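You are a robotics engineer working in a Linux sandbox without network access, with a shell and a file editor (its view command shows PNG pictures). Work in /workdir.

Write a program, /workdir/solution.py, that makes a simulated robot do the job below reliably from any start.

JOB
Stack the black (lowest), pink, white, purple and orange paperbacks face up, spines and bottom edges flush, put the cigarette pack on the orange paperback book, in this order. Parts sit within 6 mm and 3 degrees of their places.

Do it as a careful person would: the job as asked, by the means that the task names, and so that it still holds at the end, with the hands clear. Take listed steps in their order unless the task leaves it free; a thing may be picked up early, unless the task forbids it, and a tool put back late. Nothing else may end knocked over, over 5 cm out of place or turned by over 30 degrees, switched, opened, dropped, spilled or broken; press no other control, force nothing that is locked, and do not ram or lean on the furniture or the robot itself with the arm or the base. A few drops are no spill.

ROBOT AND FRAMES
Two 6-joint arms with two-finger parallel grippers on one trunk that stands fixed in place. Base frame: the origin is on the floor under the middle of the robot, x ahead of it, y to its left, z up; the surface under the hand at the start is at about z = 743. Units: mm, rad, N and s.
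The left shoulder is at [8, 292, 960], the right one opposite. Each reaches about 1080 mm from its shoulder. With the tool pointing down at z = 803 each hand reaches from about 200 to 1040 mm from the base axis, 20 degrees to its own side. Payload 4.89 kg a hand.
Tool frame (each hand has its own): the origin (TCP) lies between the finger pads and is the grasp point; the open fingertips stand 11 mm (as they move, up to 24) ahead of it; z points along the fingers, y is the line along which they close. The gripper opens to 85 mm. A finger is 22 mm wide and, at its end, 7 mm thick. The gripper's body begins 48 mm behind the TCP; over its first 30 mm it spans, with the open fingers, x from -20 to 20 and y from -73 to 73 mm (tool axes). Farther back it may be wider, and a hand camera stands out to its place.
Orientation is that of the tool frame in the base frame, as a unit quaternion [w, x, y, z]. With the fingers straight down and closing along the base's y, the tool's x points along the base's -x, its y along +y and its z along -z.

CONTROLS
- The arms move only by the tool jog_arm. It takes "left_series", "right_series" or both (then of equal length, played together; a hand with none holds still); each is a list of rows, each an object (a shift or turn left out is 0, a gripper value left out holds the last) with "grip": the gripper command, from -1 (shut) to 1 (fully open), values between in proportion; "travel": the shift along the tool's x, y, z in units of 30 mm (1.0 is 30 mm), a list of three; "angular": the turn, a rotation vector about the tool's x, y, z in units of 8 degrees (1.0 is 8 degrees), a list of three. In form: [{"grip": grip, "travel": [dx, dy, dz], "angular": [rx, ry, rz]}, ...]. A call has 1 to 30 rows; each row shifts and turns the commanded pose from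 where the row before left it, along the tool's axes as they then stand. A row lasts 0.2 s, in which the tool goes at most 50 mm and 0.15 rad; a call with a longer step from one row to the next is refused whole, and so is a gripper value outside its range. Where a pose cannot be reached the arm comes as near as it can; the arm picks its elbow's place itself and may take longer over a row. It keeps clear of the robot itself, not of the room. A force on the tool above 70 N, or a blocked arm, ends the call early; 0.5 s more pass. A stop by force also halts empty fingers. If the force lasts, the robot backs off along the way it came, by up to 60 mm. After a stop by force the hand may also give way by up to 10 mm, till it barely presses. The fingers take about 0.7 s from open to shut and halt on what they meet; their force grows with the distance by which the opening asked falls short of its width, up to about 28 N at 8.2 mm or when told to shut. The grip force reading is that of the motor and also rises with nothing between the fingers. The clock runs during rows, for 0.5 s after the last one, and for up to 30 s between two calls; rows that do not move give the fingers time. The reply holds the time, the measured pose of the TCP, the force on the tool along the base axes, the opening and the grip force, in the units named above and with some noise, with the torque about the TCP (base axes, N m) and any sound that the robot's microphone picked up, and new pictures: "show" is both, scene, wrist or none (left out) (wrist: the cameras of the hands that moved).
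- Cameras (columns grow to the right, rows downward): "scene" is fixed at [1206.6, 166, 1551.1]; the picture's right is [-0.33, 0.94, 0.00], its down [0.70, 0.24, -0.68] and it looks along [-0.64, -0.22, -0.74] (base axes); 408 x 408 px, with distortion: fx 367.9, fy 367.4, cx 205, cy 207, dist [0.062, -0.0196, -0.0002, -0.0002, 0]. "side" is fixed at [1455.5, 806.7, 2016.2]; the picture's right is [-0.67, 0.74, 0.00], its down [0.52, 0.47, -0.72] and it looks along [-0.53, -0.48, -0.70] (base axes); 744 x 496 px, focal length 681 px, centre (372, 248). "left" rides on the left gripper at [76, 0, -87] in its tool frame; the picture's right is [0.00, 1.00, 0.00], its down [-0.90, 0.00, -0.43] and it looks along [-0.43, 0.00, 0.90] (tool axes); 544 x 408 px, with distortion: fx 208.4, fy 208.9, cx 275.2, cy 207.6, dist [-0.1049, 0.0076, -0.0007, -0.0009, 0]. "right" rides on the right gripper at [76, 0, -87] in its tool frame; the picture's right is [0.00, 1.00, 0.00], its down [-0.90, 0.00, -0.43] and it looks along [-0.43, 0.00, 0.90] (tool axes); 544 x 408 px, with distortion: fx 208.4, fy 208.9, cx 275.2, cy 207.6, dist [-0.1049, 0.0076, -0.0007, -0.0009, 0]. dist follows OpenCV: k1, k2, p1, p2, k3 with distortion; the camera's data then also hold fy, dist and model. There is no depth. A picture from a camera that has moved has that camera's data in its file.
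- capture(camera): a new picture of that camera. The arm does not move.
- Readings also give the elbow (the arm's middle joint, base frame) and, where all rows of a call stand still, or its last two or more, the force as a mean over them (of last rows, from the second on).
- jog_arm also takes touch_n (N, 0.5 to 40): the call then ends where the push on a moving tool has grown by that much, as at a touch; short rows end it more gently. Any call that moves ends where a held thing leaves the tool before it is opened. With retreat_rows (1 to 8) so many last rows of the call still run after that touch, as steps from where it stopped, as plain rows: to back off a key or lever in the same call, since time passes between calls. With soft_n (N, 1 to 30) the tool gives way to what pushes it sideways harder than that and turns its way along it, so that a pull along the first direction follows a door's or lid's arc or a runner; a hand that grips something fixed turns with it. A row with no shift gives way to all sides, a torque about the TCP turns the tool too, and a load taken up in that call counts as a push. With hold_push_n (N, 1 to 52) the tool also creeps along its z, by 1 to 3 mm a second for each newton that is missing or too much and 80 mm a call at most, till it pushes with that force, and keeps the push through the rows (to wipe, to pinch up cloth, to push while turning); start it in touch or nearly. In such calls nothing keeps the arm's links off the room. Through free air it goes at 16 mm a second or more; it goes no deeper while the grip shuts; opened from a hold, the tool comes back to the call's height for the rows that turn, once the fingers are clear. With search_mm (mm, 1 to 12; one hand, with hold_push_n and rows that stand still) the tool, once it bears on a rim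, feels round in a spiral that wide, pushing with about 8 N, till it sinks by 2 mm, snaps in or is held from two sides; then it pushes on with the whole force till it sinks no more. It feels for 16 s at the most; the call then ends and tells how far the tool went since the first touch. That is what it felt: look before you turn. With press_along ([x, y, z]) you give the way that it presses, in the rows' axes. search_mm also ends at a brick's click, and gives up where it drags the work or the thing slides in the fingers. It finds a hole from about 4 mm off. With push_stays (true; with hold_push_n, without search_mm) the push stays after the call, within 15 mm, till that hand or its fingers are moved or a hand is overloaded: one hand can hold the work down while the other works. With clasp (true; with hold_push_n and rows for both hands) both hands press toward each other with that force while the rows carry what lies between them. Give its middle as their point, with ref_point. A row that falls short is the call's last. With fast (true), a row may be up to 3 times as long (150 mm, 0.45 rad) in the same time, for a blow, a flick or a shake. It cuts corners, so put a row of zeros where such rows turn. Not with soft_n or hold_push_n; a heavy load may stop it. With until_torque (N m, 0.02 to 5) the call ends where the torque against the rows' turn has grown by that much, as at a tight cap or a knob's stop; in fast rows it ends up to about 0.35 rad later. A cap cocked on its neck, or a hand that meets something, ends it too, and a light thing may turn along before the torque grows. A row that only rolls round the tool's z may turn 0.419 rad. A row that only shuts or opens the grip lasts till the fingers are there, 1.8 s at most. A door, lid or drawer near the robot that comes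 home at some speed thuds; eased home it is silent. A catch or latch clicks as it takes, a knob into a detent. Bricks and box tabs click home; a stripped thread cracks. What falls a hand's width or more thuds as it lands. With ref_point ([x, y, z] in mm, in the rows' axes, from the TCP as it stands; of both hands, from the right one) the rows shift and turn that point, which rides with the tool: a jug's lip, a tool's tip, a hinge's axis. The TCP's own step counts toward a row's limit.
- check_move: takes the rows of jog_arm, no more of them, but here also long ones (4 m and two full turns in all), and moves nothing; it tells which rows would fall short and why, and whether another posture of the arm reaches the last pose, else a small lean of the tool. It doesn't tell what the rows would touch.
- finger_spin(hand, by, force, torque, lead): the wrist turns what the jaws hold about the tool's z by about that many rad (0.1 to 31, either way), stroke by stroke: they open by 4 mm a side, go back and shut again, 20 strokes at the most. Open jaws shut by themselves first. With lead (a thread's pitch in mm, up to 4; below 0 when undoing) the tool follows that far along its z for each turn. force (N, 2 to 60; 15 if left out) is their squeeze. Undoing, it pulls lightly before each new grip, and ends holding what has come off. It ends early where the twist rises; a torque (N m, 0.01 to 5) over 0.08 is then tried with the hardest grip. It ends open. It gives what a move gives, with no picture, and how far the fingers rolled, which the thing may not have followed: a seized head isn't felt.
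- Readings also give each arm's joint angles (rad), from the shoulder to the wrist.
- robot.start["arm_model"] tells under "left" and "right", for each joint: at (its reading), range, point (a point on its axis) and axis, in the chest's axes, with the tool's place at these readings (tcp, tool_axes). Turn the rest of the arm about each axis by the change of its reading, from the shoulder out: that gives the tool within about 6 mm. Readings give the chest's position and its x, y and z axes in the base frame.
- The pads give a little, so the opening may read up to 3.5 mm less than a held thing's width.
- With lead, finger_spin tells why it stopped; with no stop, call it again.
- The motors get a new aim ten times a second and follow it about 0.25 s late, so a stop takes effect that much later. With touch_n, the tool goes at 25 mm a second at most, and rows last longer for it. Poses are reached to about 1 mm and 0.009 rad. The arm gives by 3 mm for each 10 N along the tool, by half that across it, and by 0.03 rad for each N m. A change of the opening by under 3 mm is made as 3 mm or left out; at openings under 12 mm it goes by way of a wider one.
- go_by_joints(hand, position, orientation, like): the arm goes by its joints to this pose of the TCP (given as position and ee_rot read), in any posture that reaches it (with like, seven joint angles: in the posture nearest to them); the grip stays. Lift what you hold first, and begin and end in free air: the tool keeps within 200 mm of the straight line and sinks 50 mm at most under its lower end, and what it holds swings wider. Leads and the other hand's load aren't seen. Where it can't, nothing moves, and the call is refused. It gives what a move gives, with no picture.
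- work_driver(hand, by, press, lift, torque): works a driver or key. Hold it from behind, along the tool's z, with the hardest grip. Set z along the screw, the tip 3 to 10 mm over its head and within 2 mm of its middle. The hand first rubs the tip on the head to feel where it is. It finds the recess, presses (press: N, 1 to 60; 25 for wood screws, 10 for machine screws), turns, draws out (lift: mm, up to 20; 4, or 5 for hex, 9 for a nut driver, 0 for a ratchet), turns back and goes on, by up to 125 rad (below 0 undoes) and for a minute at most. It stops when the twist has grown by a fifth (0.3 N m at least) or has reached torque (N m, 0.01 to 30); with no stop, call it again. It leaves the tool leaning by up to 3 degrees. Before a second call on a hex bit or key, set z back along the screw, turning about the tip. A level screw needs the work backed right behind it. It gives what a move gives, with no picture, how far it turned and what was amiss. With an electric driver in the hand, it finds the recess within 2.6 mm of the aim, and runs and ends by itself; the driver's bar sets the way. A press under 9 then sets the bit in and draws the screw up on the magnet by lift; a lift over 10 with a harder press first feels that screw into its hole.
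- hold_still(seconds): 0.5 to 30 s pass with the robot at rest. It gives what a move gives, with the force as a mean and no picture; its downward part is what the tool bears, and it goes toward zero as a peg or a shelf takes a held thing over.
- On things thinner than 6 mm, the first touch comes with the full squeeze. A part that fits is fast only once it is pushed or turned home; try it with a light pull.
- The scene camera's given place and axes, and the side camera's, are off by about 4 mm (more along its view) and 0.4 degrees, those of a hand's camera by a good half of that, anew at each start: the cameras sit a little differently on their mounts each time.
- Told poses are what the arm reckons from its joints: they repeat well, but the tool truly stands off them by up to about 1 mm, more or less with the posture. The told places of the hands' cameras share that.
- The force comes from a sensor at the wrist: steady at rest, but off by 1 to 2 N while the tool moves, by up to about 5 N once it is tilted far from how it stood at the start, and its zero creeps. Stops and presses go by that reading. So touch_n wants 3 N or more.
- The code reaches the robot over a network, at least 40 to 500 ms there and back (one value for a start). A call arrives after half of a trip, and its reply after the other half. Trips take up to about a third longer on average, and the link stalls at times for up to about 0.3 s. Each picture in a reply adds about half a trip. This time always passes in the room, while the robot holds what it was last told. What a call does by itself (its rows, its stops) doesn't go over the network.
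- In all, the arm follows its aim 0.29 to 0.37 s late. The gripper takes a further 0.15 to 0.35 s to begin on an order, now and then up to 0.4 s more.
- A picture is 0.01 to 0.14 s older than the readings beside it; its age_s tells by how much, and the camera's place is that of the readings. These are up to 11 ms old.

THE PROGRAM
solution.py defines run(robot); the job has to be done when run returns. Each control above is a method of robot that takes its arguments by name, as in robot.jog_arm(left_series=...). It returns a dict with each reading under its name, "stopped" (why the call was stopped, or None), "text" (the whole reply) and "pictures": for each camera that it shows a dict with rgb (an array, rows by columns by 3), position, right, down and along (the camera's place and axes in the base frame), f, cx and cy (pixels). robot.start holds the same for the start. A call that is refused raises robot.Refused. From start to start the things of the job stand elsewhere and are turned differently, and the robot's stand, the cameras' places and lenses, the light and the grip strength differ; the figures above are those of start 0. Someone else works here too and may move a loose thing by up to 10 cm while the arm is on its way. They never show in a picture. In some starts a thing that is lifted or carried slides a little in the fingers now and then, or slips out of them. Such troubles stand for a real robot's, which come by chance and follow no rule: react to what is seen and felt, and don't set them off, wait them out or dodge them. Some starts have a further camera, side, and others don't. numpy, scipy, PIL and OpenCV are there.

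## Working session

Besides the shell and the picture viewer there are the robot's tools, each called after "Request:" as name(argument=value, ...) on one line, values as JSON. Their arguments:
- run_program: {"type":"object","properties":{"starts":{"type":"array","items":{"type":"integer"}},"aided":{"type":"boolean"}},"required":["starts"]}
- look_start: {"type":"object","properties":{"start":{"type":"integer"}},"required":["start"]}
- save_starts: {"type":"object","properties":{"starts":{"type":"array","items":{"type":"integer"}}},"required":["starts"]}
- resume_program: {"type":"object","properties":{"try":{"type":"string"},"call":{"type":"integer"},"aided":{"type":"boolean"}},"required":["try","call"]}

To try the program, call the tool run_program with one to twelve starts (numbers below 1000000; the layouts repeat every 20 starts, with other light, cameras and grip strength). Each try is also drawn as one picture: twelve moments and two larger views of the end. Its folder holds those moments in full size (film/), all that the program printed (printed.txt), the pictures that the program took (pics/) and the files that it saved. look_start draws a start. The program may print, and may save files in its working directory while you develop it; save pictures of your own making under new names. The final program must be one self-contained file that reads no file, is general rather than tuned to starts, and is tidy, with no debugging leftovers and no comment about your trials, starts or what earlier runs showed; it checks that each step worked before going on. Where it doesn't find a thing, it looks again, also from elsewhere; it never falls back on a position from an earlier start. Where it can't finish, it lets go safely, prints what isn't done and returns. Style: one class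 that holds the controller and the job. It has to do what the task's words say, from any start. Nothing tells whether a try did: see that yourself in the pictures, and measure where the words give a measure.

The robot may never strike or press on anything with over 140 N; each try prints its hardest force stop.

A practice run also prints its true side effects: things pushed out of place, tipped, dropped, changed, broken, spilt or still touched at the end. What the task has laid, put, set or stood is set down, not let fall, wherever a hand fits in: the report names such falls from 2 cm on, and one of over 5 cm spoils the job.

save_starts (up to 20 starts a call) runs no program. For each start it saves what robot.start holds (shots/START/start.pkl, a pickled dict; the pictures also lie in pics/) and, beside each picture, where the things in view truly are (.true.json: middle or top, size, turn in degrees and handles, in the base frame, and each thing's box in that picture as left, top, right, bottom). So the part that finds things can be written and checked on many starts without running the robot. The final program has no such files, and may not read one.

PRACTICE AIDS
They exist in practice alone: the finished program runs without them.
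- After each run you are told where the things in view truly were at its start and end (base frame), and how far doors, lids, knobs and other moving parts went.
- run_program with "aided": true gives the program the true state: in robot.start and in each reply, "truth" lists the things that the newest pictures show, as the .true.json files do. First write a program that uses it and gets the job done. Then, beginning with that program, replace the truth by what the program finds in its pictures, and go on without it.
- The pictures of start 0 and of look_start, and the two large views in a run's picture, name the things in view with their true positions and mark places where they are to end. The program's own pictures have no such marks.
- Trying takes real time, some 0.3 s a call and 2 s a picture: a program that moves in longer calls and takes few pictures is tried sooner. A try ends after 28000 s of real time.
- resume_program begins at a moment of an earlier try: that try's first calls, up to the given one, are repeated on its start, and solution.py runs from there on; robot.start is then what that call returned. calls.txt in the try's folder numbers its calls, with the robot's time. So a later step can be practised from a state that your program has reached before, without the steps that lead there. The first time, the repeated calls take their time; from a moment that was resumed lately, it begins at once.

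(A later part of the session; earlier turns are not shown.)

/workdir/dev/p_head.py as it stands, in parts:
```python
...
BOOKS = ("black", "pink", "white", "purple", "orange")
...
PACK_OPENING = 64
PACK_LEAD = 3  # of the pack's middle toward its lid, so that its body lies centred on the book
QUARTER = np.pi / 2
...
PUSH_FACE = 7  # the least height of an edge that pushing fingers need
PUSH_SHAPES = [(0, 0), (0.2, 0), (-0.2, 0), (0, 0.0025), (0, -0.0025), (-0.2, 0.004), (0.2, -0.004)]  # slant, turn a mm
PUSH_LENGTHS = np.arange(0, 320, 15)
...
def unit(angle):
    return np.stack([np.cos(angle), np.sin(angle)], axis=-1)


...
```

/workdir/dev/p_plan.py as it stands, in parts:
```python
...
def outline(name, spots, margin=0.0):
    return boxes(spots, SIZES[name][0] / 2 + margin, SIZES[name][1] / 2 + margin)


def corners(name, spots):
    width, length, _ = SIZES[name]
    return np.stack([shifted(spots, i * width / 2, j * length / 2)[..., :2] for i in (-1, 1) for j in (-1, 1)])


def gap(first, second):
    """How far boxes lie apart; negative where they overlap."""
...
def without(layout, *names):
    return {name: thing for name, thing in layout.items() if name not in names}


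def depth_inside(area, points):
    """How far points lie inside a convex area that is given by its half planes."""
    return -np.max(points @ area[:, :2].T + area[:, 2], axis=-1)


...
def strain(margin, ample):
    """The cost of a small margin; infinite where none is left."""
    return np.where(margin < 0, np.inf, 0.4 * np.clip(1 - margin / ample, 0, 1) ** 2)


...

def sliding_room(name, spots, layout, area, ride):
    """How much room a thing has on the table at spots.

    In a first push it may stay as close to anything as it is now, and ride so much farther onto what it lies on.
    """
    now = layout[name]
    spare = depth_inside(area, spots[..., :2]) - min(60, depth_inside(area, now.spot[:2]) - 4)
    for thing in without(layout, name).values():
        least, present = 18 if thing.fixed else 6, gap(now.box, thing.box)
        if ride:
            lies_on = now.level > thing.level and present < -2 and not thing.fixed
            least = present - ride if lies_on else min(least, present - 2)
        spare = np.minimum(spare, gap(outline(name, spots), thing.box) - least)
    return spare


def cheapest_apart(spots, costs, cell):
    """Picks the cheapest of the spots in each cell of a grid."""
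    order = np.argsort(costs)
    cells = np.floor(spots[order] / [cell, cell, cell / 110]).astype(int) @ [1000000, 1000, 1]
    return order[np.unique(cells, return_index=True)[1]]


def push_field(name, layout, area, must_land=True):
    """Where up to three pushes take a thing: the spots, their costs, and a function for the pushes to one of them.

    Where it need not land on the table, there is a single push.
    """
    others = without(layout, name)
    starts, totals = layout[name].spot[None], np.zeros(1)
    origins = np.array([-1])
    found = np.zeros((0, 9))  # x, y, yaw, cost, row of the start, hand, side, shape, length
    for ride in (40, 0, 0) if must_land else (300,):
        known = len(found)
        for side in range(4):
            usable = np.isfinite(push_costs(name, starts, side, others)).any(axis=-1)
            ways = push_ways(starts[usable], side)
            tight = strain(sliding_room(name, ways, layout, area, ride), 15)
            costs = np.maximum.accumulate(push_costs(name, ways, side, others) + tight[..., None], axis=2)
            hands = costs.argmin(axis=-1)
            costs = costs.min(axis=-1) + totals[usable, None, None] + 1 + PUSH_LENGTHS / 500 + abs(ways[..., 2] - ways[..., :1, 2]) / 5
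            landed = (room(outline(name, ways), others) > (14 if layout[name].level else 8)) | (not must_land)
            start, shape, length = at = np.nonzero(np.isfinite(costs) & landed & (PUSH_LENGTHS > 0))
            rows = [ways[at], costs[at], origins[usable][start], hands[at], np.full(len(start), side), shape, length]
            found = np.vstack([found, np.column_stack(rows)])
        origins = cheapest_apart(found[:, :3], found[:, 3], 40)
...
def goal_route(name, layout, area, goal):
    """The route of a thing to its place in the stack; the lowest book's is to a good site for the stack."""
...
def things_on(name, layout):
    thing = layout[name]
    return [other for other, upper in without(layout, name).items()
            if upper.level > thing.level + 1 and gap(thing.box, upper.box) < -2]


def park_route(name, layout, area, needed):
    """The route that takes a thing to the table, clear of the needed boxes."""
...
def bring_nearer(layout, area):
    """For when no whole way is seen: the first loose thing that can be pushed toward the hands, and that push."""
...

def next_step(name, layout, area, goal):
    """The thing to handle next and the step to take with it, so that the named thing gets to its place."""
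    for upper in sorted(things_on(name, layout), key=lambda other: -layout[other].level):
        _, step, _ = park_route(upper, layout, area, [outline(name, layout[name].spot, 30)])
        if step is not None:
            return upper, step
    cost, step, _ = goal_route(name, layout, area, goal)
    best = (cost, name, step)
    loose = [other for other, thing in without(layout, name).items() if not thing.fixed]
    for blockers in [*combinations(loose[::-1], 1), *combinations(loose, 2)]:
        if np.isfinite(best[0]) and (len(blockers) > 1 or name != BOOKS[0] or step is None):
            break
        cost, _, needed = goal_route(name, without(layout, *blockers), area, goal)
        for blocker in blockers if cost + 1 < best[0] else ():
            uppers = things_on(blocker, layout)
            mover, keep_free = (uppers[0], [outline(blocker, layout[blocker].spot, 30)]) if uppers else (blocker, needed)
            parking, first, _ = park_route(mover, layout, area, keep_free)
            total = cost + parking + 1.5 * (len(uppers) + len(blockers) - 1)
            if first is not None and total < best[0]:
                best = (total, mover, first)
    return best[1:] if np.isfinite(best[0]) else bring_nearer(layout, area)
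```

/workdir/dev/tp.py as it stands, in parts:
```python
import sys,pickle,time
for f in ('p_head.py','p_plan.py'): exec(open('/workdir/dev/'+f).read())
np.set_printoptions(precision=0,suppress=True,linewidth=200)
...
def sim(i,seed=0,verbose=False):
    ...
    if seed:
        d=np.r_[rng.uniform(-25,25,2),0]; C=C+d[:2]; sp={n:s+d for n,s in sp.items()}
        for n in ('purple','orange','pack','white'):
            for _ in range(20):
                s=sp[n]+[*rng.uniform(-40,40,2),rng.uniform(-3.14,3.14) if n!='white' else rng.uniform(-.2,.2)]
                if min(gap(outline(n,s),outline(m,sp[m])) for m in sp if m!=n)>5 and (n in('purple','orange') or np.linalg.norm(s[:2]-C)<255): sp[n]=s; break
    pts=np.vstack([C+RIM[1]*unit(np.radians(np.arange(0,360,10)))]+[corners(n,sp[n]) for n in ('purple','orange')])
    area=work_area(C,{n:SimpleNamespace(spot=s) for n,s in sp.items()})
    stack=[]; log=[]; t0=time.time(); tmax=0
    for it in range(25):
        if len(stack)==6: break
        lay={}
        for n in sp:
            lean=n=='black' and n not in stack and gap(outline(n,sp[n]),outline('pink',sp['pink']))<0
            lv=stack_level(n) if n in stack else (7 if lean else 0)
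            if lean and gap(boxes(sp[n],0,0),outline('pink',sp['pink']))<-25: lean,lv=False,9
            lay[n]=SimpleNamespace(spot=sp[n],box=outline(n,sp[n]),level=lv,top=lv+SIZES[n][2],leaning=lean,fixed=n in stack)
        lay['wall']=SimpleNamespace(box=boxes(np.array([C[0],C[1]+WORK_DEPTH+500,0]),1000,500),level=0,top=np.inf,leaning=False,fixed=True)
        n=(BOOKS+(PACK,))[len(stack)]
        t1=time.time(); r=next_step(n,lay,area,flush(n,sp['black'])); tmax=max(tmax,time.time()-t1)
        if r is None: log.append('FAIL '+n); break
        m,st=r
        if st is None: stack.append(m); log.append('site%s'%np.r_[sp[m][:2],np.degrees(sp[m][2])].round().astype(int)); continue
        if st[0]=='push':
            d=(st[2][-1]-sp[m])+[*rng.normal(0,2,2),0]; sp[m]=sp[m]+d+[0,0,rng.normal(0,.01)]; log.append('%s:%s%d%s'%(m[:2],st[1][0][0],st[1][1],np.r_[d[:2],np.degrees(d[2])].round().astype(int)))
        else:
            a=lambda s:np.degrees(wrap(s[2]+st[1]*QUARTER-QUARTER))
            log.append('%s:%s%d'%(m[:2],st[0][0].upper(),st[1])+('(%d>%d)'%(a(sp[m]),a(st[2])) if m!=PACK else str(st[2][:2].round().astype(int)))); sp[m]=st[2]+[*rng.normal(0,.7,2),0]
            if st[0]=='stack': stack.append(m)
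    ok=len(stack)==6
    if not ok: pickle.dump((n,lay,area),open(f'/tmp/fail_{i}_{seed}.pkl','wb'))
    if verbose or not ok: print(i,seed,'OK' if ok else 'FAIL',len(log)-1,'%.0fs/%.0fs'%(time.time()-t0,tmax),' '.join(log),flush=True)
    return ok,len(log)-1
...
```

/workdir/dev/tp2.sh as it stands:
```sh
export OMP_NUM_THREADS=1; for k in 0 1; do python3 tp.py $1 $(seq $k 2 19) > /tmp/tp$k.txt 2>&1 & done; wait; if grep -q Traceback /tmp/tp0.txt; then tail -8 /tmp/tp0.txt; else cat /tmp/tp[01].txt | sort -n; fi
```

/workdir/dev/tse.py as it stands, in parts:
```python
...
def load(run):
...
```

```bash
cd /workdir/dev && python3 - <<'P'
import re
s=open('p_head.py').read()
s=s.replace("PACK_LEAD = 3  #","PACK_LEAD = 4.5  #")
s=s.replace("PUSH_SHAPES = [(0, 0), (0.2, 0), (-0.2, 0), (0, 0.0025), (0, -0.0025), (-0.2, 0.004), (0.2, -0.004)]  # slant, turn a mm",
"PUSH_SHAPES = [  # slant against the edge's normal, and turn for each mm\n    (0, 0), (0.13, 0), (-0.13, 0), (0, 0.0025), (0, -0.0025), (-0.13, 0.004), (0.13, -0.004)]")
open('p_head.py','w').write(s)
P
grep -n -A2 PUSH_SHAPES p_head.py; time bash tp2.sh 0
```

```text
45:PUSH_SHAPES = [  # slant against the edge's normal, and turn for each mm
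46-    (0, 0), (0.13, 0), (-0.13, 0), (0, 0.0025), (0, -0.0025), (-0.13, 0.004), (0.13, -0.004)]
47-PUSH_LENGTHS = np.arange(0, 320, 15)
0 0 OK 9 15s/5s pa:C1[460 -20] bl:r1[263 161  45] bl:r2[-140  137    0] site[ 749 -135  144] pi:S3(-31>-35) wh:r0[ 55 -21   0] wh:S3(-14>-35) pu:S0(2>54) or:S0(-22>54) pa:S1[ 774 -125]
1 0 OK 9 22s/6s pa:C0[840 180] bl:r1[199 143  58] bl:C3(-17>44) site[760 -39 225] pi:S3(-26>44) wh:S3(-19>44) pu:S2(5>-45) or:l2[  0 -17  -2] or:S2(0>-45) pa:S0[755 -13]
2 0 OK 11 21s/6s bl:r1[160 103  45] bl:r3[ -37 -115   17] bl:r1[  5 121  17] site[ 856 -132  187] pi:S3(-22>7) wh:S3(-14>7) pu:C0(-12>29) pu:S3(-60>7) or:l2[-44 -40   0] or:S3(36>7) pa:C0[760  60] pa:S1[ 868 -108]
3 0 OK 8 9s/3s bl:r1[145  27  34] site[ 763 -217  126] pi:S0(50>35) wh:S0(60>35) pu:S0(0>35) or:l3[-51 -37 -14] or:S0(22>35) pa:r3[-55 -55   0] pa:S1[ 790 -215]
4 0 OK 11 19s/7s bl:r1[288 108  45] bl:r2[-75 111 -19] site[ 808 -166  114] pi:C3(-42>-45) pi:S0(45>24) wh:r2[-43  16 -10] wh:S0(55>24) pu:C1(-4>45) pu:S0(-45>24) or:l0[ -6 -29   4] or:S0(-12>24) pa:S1[ 835 -170]
5 0 OK 9 21s/6s bl:r1[181  58  45] pi:r3[-94 -95 -31] bl:r2[-69  78 -24] site[ 803 -157  114] pi:S0(22>23) wh:S0(62>23) pu:S0(-14>23) or:l0[-24 -88   0] or:S0(-7>23) pa:S1[ 829 -162]
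6 0 FAIL 6 75s/16s bl:r1[160 -27 -38] pa:l0[-123  -57    0] pa:l0[-81 -61  24] or:l2[ 70 -19   0] or:l1[   3 -300    0] or:l0[-16   3   0] FAIL black
7 0 OK 10 13s/5s bl:r1[189  23  45] bl:r2[-29  33   6] site[ 817 -181  134] pi:r1[71 82  0] pi:S0(41>43) wh:S0(67>43) pu:S0(4>43) or:l2[-101  -92    0] or:C3(34>-45) or:S0(45>43) pa:S1[ 843 -176]
8 0 OK 9 18s/7s bl:r1[135 113  41] bl:r2[-41  17  10] site[ 761 -156  169] pi:S3(-13>-10) wh:S3(-22>-10) pu:C0(-3>29) pu:S3(-60>-10) or:l3[ -8 -61  -9] or:S3(-9>-10) pa:S0[ 779 -136]
9 0 OK 12 26s/6s pa:C0[840 220] bl:r1[157  83  41] pi:r3[ -35 -127   19] bl:r2[-181  157    0] site[ 758 -125  146] pi:r2[-73  12   0] pi:S3(-5>-34) wh:S3(-31>-34) pu:S0(12>55) or:l0[ 73 -13   0] or:l3[-15 -71   0] or:S3(-12>-34) pa:S0[ 783 -115]
9 9.7
10 0 OK 10 28s/6s pu:C1(-6>-29) bl:r1[242  70  37] bl:r2[-47  60  11] bl:C0(45>-30) site[620  59  60] pi:S0(47>-30) wh:S0(63>-30) pu:S1(-29>59) or:l1[-46   1  10] or:S1(-79>59) pa:S1[632  35]
10 10.7
11 0 OK 12 27s/8s pa:C1[440  60] bl:r1[227 170  69] bl:r2[-73  16  17] site[ 818 -181  186] pi:S3(-29>6) wh:r0[ 57 -16   0] wh:S3(-24>6) pu:S3(36>6) or:l2[13  6  0] or:l0[-64 -35  17] or:C0(-43>29) or:S3(-60>6) pa:S1[ 830 -157]
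12 0 OK 11 20s/8s pa:C1[540 -40] bl:r1[180 234  72] site[ 837 -122  186] pi:S3(-16>5) wh:r0[205 -56   0] wh:S3(-15>5) pu:l3[-138    9   31] pu:S3(-71>5) or:l2[ 177 -125  -52] or:C2(22>-29) or:S3(60>5) pa:S1[849 -98]
13 0 OK 19 83s/19s wh:r2[-47  37   0] pu:l1[14 73  0] pa:l2[-38 131   0] bl:r2[-140  225   39] pu:l1[-4 15  0] pu:l2[-61   3  14] pu:l2[-14  -1   0] pu:l2[-101  -11  -24] bl:r1[ 73 131  21] site[757  34 162] pi:r0[ 65 -35  17] pi:r2[-120   22    0] pi:S3(-10>-18) wh:C0(59>29) wh:S3(-60>-18) pu:S3(-13>-18) or:l2[-22 -68   0] or:C2(-11>-45) or:S3(44>-18) pa:S0[778  51]
14 0 OK 11 16s/5s bl:r1[223 173  69] bl:r2[-89  10  21] site[ 814 -206  191] pi:S3(-29>10) wh:S3(-19>10) pu:C1(4>45) pu:C0(-45>45) pu:S3(-45>10) or:l1[59 -3 14] or:S3(-78>10) pa:l3[-70  19   0] pa:S1[ 824 -181]
15 0 OK 12 33s/10s bl:r1[160  75  41] wh:C3(-24>-60) pi:C3(-27>-14) bl:r2[-162   70   26] site[ 774 -123  169] pi:S3(-14>-11) wh:S3(-60>-11) pu:l1[-135   13  -31] pu:S3(60>-11) or:l3[ -4 -45   0] or:S3(-7>-11) pa:l3[-59  66  21] pa:S0[ 792 -103]
16 0 OK 11 21s/5s bl:r1[172  40  41] bl:r1[11  9  0] bl:r2[-14  27   0] bl:C0(41>29) site[719  20 120] pi:S3(-39>-60) wh:S0(49>29) pu:S0(-17>29) or:l1[-45  -6   6] or:C1(-77>45) or:S0(-45>29) pa:S1[746  18]
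17 0 OK 9 10s/3s bl:r1[224 126  62] bl:r2[-55  22  14] site[ 762 -167  172] pi:S3(-34>-7) wh:S3(-21>-7) pu:C0(4>29) pu:S3(-60>-7) or:C2(-2>-29) or:S3(60>-7) pa:S1[ 779 -147]
18 0 OK 8 9s/3s bl:r1[149  69  24] bl:C0(37>-30) site[780 -20  60] pi:C3(-26>-60) pi:S0(29>-30) wh:S0(67>-30) pu:S0(-9>-30) or:S1(-67>59) pa:S0[792 -44]
19 0 OK 7 9s/4s bl:r1[206 105  55] site[ 789 -135  152] pi:S3(-32>-27) wh:S3(-16>-27) pu:S0(12>62) or:l0[-22 -89  13] or:S0(-6>62) pa:S1[ 812 -122]
real	4m15.115s
user	8m7.982s
sys	0m1.337s
```

```bash
cd /workdir/dev && cat df2.py; cat lay2.py | head -40
```

```text
exec(open('tp.py').read().replace("if __name__=='__main__':","if 0:"))
n,lay,area=pickle.load(open(sys.argv[1],'rb'))
im=draw(lay,area); P=lambda p:np.int32(np.stack([p[...,0]-350,550-p[...,1]],-1))
who=sys.argv[2] if len(sys.argv)>2 else n
ends,tot,to=push_field(who,lay,area)
for e,t in zip(ends,tot): cv2.circle(im,tuple(map(int,P(e))),1,(0,0,255) if t<2.2 else (255,0,0),-1)
cv2.imwrite('m.png',im[150:]); print(len(ends))
goal=flush(n,lay['black'].spot)
for bl in [()]+[*combinations([k for k in ORDER if k!=n],1)]:
    c,st,_=goal_route(n,without(lay,*bl),area,goal); print(bl,c,st and (st[0],st[1],st[2][-1]))
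for k in things_on('pink',lay): print(park_route(k,lay,area,[outline('pink',lay['pink'].spot,30)])[:1])
exec(open('tp.py').read().replace("if __name__=='__main__':","if 0:"))
ims=[]
for i in range(20):
    C,sp=L[i]; lay={n:SimpleNamespace(spot=s) for n,s in sp.items()}
    im=draw(lay,work_area(C,lay)); cv2.putText(im,str(i),(10,60),0,2,(0,0,255),3); ims.append(cv2.resize(im[:,:],None,fx=.42,fy=.42,interpolation=cv2.INTER_AREA))
cv2.imwrite('m.png',np.vstack([np.hstack(ims[k*7:k*7+7]+[ims[0]*0]*(7-len(ims[k*7:k*7+7]))) for k in range(3)]))
```

```bash
cd /workdir/dev && python3 lay2.py && cp m.png m_all.png && python3 df2.py /tmp/fail_6_0.pkl
```

```text
610
() inf None
('pink',) 11.53738769874532 ('push', ('right', np.int64(3)), array([ 824., -175.,    0.]))
('white',) inf None
('purple',) inf None
('orange',) inf None
('pack',) inf None
```

View /workdir/dev/m_all.png

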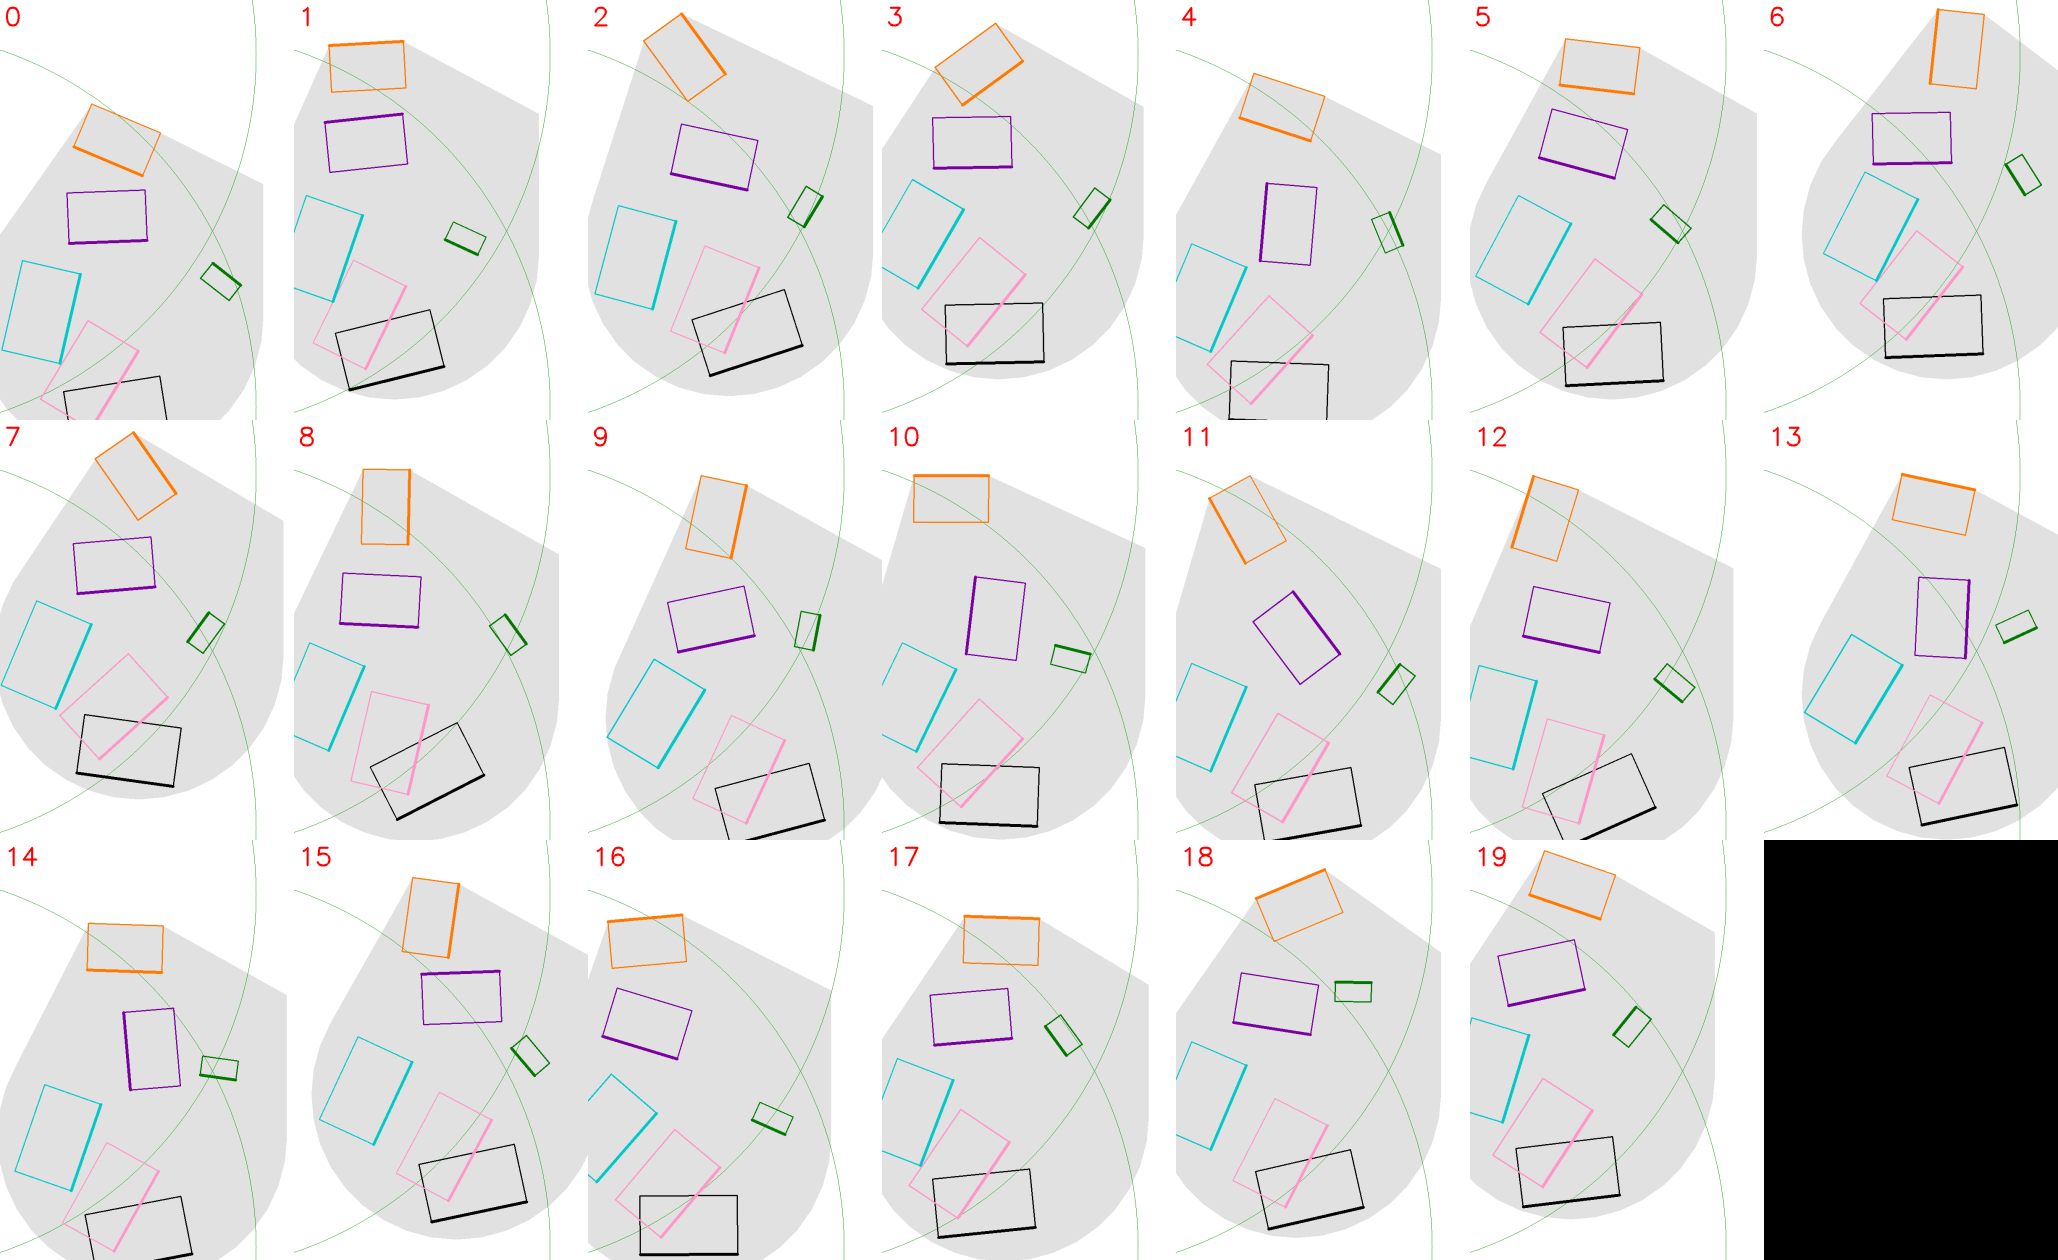

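View /workdir/dev/m.png

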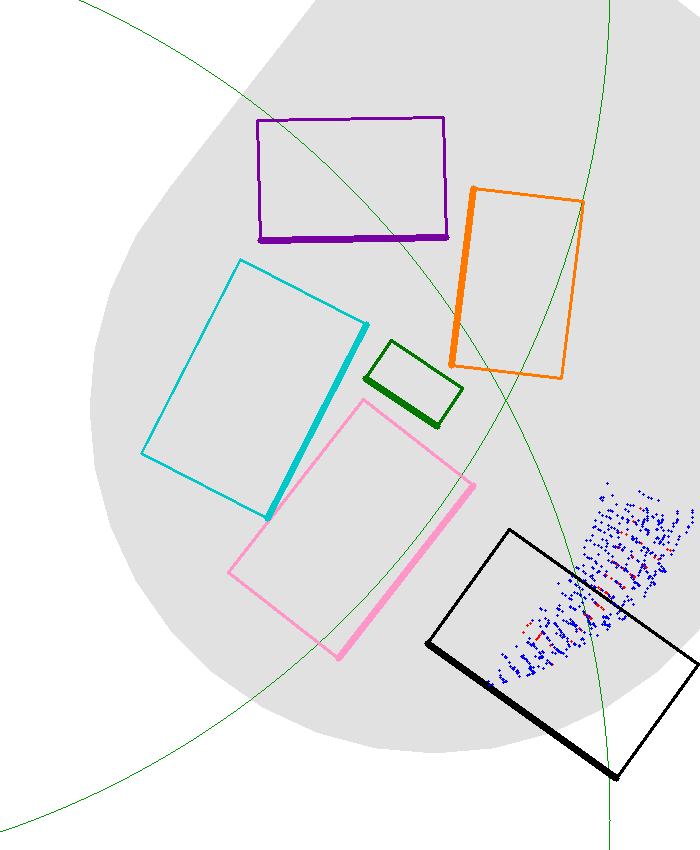

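```bash
cd /workdir/dev && cp p_plan.py p_plan_v3.py && cp p_ctrl.py p_ctrl_v3.py && python3 - <<'P'
s=open('p_plan.py').read()
a=s.index('def sliding_room'); b=s.index('def cheapest_apart')
s=s[:a]+'''def sliding_costs(name, spots, layout, area, first):
    """The cost of a thing's sliding through spots, where it may brush loose things aside a little.

    In a first push it may stay as close to anything as it is now, and ride over what it lies on.
    """
    now, costs = layout[name], 0
    spare = depth_inside(area, spots[..., :2]) - min(60, depth_inside(area, now.spot[:2]) - 4)
    for thing in without(layout, name).values():
        apart, present = gap(outline(name, spots), thing.box), gap(now.box, thing.box) if first else np.inf
        if thing.fixed:
            spare = np.minimum(spare, apart - min(18, present - 2))
        elif now.level > thing.level and present < -2:
            costs = costs + np.maximum(present - apart - 20, 0) / 60
        else:
            spare = np.minimum(spare, apart + BRUSH)
            costs = costs + np.maximum(min(12, present) - apart, 0) / 12
    return costs + strain(spare, 15)


'''+s[b:]
s=s.replace("for ride in (40, 0, 0) if must_land else (300,):","for number in range(3 if must_land else 1):")
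s=s.replace("tight = strain(sliding_room(name, ways, layout, area, ride), 15)","tight = sliding_costs(name, ways, layout, area, first=number == 0)")
a=s.index('def next_step')
s=s[:a]+'''def clearing_step(name, plan, layout, area, depth, thorough=False):
    """The cost of a thing's route plan(layout), the thing to handle first and the step to take with it.

    Up to depth things in a row are parked to free the way, and if thorough also where that only makes it cheaper.
    """
    def parking(other, needed):
        return clearing_step(other, lambda rest: park_route(other, rest, area, needed), layout, area, max(depth - 1, 0))

    for upper in sorted(things_on(name, layout), key=lambda other: -layout[other].level):
        cost, mover, step = parking(upper, [outline(name, layout[name].spot, 30)])
        if step is not None:
            return cost + 1.5, mover, step
    cost, step, _ = plan(layout)
    best = (cost, name, step)
    loose = [other for other, thing in without(layout, name).items() if depth and not thing.fixed]
    for blockers in [*combinations(loose[::-1], 1), *combinations(loose, 2)]:
        if np.isfinite(best[0]) and (len(blockers) > 1 or not thorough or step is None):
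            break
        cost, _, needed = plan(without(layout, *blockers))
        for blocker in blockers if cost + 1 < best[0] else ():
            extra, mover, first = parking(blocker, needed)
            total = cost + extra + 1.5 * (len(blockers) - 1)
            if first is not None and total < best[0]:
                best = (total, mover, first)
    return best


def next_step(name, layout, area, goal):
    """The thing to handle next and the step to take with it, so that the named thing gets to its place."""
    for depth in (1, 2):
        cost, mover, step = clearing_step(name, lambda rest: goal_route(name, rest, area, goal), layout, area, depth,
                                          thorough=name == BOOKS[0])
        if np.isfinite(cost):
            return mover, step
    return bring_nearer(layout, area)
'''
open('p_plan.py','w').write(s)
h=open('p_head.py').read()
h=h.replace("PUSH_LENGTHS =","BRUSH = 14  # how far a pushed thing may shove a loose one\nPUSH_LENGTHS =")
open('p_head.py','w').write(h)
t=open('tp.py').read()
t=t.replace("""        if st[0]=='push':
""","""        if seed and not moved and rng.random()<0.15 and (m!='pink' or 'black' in stack):
            for _ in range(50):
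                s=sp[m]+[*(rng.uniform(30,100)*unit(rng.uniform(0,6.3))),rng.uniform(-.3,.3)]
                if min(gap(outline(m,s),outline(k,sp[k])) for k in sp if k!=m)>3 and depth_inside(area,corners(m,s)).min()>0: break
            else: s=None
            if s is not None: moved=True; log.append('<%s moved %s>'%(m,(s-sp[m])[:2].round())); sp[m]=s; continue
        if st[0]=='push':
            for w in st[2]:
                for k in sp:
                    if k!=m and k not in stack and k not in things_on(m,lay) and m not in things_on(k,lay):
                        g=gap(outline(m,w),outline(k,sp[k]))
                        if g<0:
                            c=[sp[k]+[*(-g*unit(a+q*QUARTER)),0] for a in (w[2],sp[k][2]) for q in range(4)]
                            sp[k]=max(c,key=lambda s:gap(outline(m,w),outline(k,s))); log[-1:]+=[] if log and log[-1]=='~'+k[:2] else ['~'+k[:2]]
""").replace("stack=[]; log=[];","moved=False; stack=[]; log=[];").replace("range(25)","range(30)")
t=t.replace("if verbose or not ok:","if 1:")
open('tp.py','w').write(t)
P
time bash tp2.sh 0
```

```text
0 0 OK 9 20s/7s pa:C1[460 -20] bl:r1[263 161  45] bl:r2[-151  148    0] site[ 739 -125  144] pi:S3(-31>-35) wh:r0[ 41 -16   0] wh:S3(-14>-35) pu:S0(2>54) or:S0(-22>54) pa:S1[ 763 -115]
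1 0 OK 10 22s/6s bl:r1[124  50  31] bl:r3[-42 -43  14] bl:r1[34 53 14] site[ 693 -223  163] pi:S3(-26>-17) wh:S3(-19>-17) pu:C2(5>-29) pu:S3(60>-17) or:l2[ -12 -132  -31] or:S3(62>-17) pa:S1[ 714 -206]
2 0 OK 11 20s/5s bl:r1[160 103  45] bl:r3[ -37 -115   17] bl:r1[  5 121  17] site[ 856 -132  187] pi:S3(-22>7) wh:S3(-14>7) pu:C0(-12>29) pu:S3(-60>7) or:l2[-44 -40   0] or:S3(36>7) pa:C0[760  60] pa:S1[ 868 -108]
3 0 OK 7 11s/4s bl:r1[225  94  58] bl:r2[-69  28   0] site[ 774 -122  150] pi:S3(-39>-29) wh:S3(-29>-29) pu:S0(0>60) or:S3(-54>-29) pa:S0[ 798 -110]
4 0 OK 11 21s/8s bl:r1[288 108  45] bl:r2[-75 111 -19] site[ 808 -166  114] pi:C3(-42>-45) pi:S0(45>24) wh:r2[-43  16 -10] wh:S0(55>24) pu:C1(-4>45) pu:S0(-45>24) or:l0[ -6 -29   4] or:S0(-12>24) pa:S1[ 835 -170]
5 0 OK 8 15s/6s pa:C0[840 200] bl:r2[ 76 254 -39] site[767 -39  54] pi:S0(53>-35) wh:S0(62>-35) pu:S0(-14>-35) or:l0[-22 -92   0] or:S0(-7>-35) pa:S0[776 -64]
6 0 OK 17 27s/5s pa:l0[-54 -25   0] pa:l3[-57 152 -24] bl:r1[162 -25 -38] pi:r1[104 104   0] pi:r1[ 58 101  28] bl:r3[-208   66   52] site[ 707 -186  105] wh:l2[-56  22   0] pi:l0[ 31 -11   0] pi:C3(-10>-60) pi:S0(29>15) wh:S0(62>15) pu:S0(0>15) or:l2[74 -5 17] or:l0[-210 -148   62] or:S0(-16>15) pa:C0[760  60] pa:S1[ 732 -194]
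7 0 OK 8 14s/6s pa:C0[840 280] bl:r2[123 236 -39] site[780  -1  43] pi:S0(42>-46) wh:S0(67>-46) pu:S0(4>-46) or:l2[-131 -269   72] or:S1(-72>43) pa:S0[785 -28]
8 0 OK 9 13s/5s bl:r1[135 113  41] bl:r2[-41  17  10] site[ 761 -156  169] pi:S3(-13>-10) wh:S3(-22>-10) pu:C0(-3>29) pu:S3(-60>-10) or:l3[ -8 -61  -9] or:S3(-9>-10) pa:S0[ 779 -136]
9 0 OK 11 25s/7s bl:r1[156  83  41] bl:r3[-45 -78  21] bl:r1[-11 224  32] site[ 882 -137  199] pi:r2[-44  15   6] pi:S3(-18>19) wh:S3(-31>19) pu:S3(-78>19) or:l0[126 -44 -31] or:S3(-43>19) pa:C0[780  40] pa:S1[ 888 -111]
9 10.5
10 0 FAIL 9 18s/5s pu:C1(-6>-29) pa:C0[480 140] bl:r2[ 95 247 -39] site[701 -96  50] pi:S0(47>-39) wh:S0(63>-39) pu:S1(-29>50) or:l1[-45  -1  10] pa:l3[121 -57 -19] FAIL orange
10 9.8
11 0 OK 12 23s/7s pa:C1[440  60] bl:r1[227 170  69] bl:r2[-73  16  17] site[ 818 -181  186] pi:S3(-29>6) wh:r0[ 41 -15   6] wh:S3(-17>6) pu:S3(36>6) or:l2[13  6  0] or:l0[-64 -35  17] or:C0(-43>29) or:S3(-60>6) pa:S1[ 830 -157]
12 0 OK 11 19s/5s pa:C1[540 -40] bl:r1[232 141   0] bl:r2[-129  165   30] site[759 -50 144] pi:S3(-16>-35) wh:r0[145 -74 -24] wh:S3(-39>-35) pu:S0(-12>54) or:l2[107 -51 -17] or:C1(-33>59) or:S0(-30>54) pa:S1[784 -41]
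13 0 OK 14 34s/8s pu:l1[ 4 59 14] pu:l0[139  54  21] wh:C0(58>-30) bl:r2[-176  250   45] bl:C3(-33>-29) site[580 -82 150] pi:r2[-41  16   6] pi:S3(-21>-29) wh:S0(-30>60) pu:l2[-176  -81    0] pu:S3(32>-29) or:l2[ -75 -161  -41] or:S3(36>-29) pa:l2[-74 114   0] pa:S0[604 -69]
14 0 OK 11 11s/4s bl:r1[223 173  69] bl:r2[-89  10  21] site[ 814 -206  191] pi:S3(-29>10) wh:S3(-19>10) pu:C1(4>45) pu:C0(-45>45) pu:S3(-45>10) or:l1[59 -3 14] or:S3(-78>10) pa:l3[-70  19   0] pa:S1[ 824 -181]
15 0 OK 12 24s/7s bl:r1[160  75  41] wh:C3(-24>-60) pi:C3(-27>-14) bl:r2[-162   70   26] site[ 774 -123  169] pi:S3(-14>-11) wh:S3(-60>-11) pu:l1[-135   13  -31] pu:S3(60>-11) or:l3[ -4 -45   0] or:S3(-7>-11) pa:l3[-59  66  21] pa:S0[ 792 -103]
16 0 OK 9 9s/3s pa:C1[780  60] bl:r2[109 273 -43] site[699 -94  47] pi:r1[11 14 -2] pi:S0(48>-43) wh:S0(49>-43) pu:S0(-17>-43) or:l1[-47  -8   6] or:S1(-78>46) pa:S1[ 705 -120]
17 0 OK 9 7s/3s bl:r1[224 126  62] bl:r2[-55  22  14] site[ 762 -167  172] pi:S3(-34>-7) wh:S3(-21>-7) pu:C0(4>29) pu:S3(-60>-7) or:C2(-2>-29) or:S3(60>-7) pa:S1[ 779 -147]
18 0 OK 8 10s/4s bl:r1[149  69  24] bl:C0(37>-30) site[780 -20  60] pi:C3(-26>-60) pi:S0(29>-30) wh:S0(67>-30) pu:S0(-9>-30) or:S1(-67>59) pa:S0[792 -44]
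19 0 OK 7 8s/4s bl:r1[206 105  55] site[ 789 -135  152] pi:S3(-32>-27) wh:S3(-16>-27) pu:S0(12>62) or:l0[-22 -89  13] or:S0(-6>62) pa:S1[ 812 -122]
real	3m4.941s
user	5m46.029s
sys	0m1.231s
```

```bash
cd /workdir/dev && python3 df2.py /tmp/fail_10_0.pkl
```

```text
0
() inf ('stack', np.int64(0), np.float64(0.8739297422063113))
('black',) inf ('stack', np.int64(0), np.float64(0.8739297422063113))
('pink',) inf ('stack', np.int64(0), np.float64(0.8739297422063113))
('white',) inf ('stack', np.int64(0), np.float64(0.8739297422063113))
('purple',) inf ('stack', np.int64(0), np.float64(0.8739297422063113))
('pack',) inf ('stack', np.int64(0), np.float64(0.8739297422063113))
(inf,)
(np.float64(1.4295654877558424),)
```

View /workdir/dev/m.png

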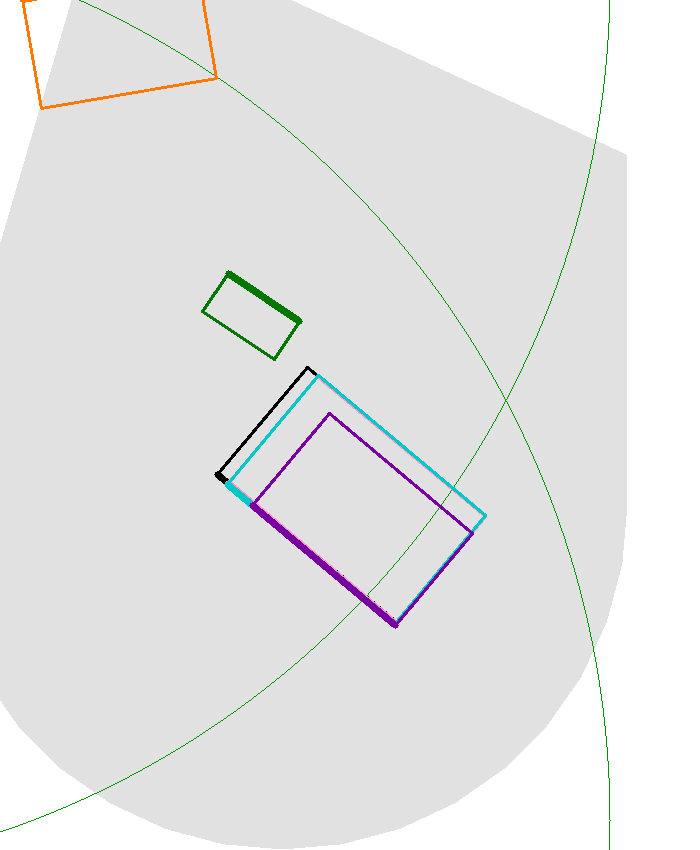

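```bash
cd /workdir && ls shots | head -50 | tr '\n' ' '; python3 - <<'P'
import json,glob,pickle,numpy as np
L=pickle.load(open('dev/layouts.pkl','rb'))
for i in (0,6,10,13):
    seen={}
    for f in glob.glob(f'shots/{i}/**/*.true.json',recursive=True):
        d=json.load(open(f)); 
        for t in (d if isinstance(d,list) else d.get('things',[])): seen[t['name']]=t
    print(i,L[i][0].round())
    for n,t in seen.items():
        if 'paperback' in n and any(k in n for k in('black','pink','white','purple')): continue
        print('   ',n,{k:v for k,v in t.items() if k not in('name','box')}, 'rel',(np.array(t.get('centre',t.get('top'))[:2])-L[i][0]).round())
P
```

```text
0 1 10 11 12 13 14 15 16 17 18 19 2 3 4 5 6 7 8 9 0 [ 632. -204.]
    orange paperback book {'centre': [629.0, 217.0, 747.0], 'size': [111.0, 178.0, 8.0], 'yaw': 67.0, 'tilt': 0, 'foot_top_z': [743.0, 751.0]} rel [ -3. 421.]
    cigarette pack {'centre': [871.0, -117.0, 753.0], 'size': [46.0, 76.0, 21.0], 'yaw': -128.0, 'tilt': 0, 'foot_top_z': [743.0, 764.0]} rel [239.  87.]
    cover of the orange paperback book {'centre': [629.0, 217.0, 758.0], 'handles': [[650.0, 266.0, 759.0]], 'moves': 'turns', 'axis': [0.92, -0.39, 0.0], 'pivot': [608.0, 165.0, 759.0], 'now': -0.0, 'shut_open': [0.0, 180.0]} rel [ -3. 421.]
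    front half of the orange paperback book {'centre': [629.0, 217.0, 754.0], 'handles': [[650.0, 266.0, 754.0]], 'moves': 'turns', 'axis': [0.92, -0.39, 0.0], 'pivot': [608.0, 165.0, 751.0], 'now': -0.0, 'shut_open': [0.0, 180.0]} rel [ -3. 421.]
6 [784.  -8.]
    orange paperback book {'centre': [810.0, 433.0, 747.0], 'size': [111.0, 178.0, 8.0], 'yaw': -6.0, 'tilt': 0, 'foot_top_z': [743.0, 751.0]} rel [ 26. 441.]
    cigarette pack {'centre': [971.0, 129.0, 753.0], 'size': [46.0, 76.0, 21.0], 'yaw': 32.0, 'tilt': 0, 'foot_top_z': [743.0, 764.0]} rel [187. 137.]
10 [ 632. -104.]
    orange paperback book {'centre': [515.0, 362.0, 747.0], 'size': [111.0, 178.0, 8.0], 'yaw': -90.0, 'tilt': 0, 'foot_top_z': [743.0, 751.0]} rel [-117.  466.]
    cigarette pack {'centre': [793.0, -18.0, 753.0], 'size': [46.0, 76.0, 21.0], 'yaw': -104.0, 'tilt': 0, 'foot_top_z': [743.0, 764.0]} rel [161.  86.]
    cover of the orange paperback book {'centre': [515.0, 362.0, 758.0], 'handles': [[514.0, 308.0, 759.0]], 'moves': 'turns', 'axis': [-1.0, 0.01, 0.0], 'pivot': [515.0, 417.0, 759.0], 'now': -0.0, 'shut_open': [0.0, 180.0]} rel [-117.  466.]
    front half of the orange paperback book {'centre': [515.0, 362.0, 754.0], 'handles': [[514.0, 308.0, 754.0]], 'moves': 'turns', 'axis': [-1.0, 0.01, 0.0], 'pivot': [515.0, 417.0, 751.0], 'now': -0.0, 'shut_open': [0.0, 180.0]} rel [-117.  466.]
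13 [ 784. -104.]
    orange paperback book {'centre': [754.0, 348.0, 747.0], 'size': [111.0, 178.0, 8.0], 'yaw': -102.0, 'tilt': 0, 'foot_top_z': [743.0, 751.0]} rel [-30. 452.]
    cigarette pack {'centre': [956.0, 61.0, 753.0], 'size': [46.0, 76.0, 21.0], 'yaw': 115.0, 'tilt': 0, 'foot_top_z': [743.0, 764.0]} rel [172. 165.]
    cover of the orange paperback book {'centre': [754.0, 348.0, 758.0], 'handles': [[742.0, 296.0, 759.0]], 'moves': 'turns', 'axis': [-0.98, 0.22, 0.0], 'pivot': [766.0, 402.0, 759.0], 'now': -0.0, 'shut_open': [0.0, 180.0]} rel [-30. 452.]
    front half of the orange paperback book {'centre': [754.0, 348.0, 754.0], 'handles': [[742.0, 296.0, 754.0]], 'moves': 'turns', 'axis': [-0.98, 0.22, 0.0], 'pivot': [766.0, 402.0, 751.0], 'now': -0.0, 'shut_open': [0.0, 180.0]} rel [-30. 452.]
```

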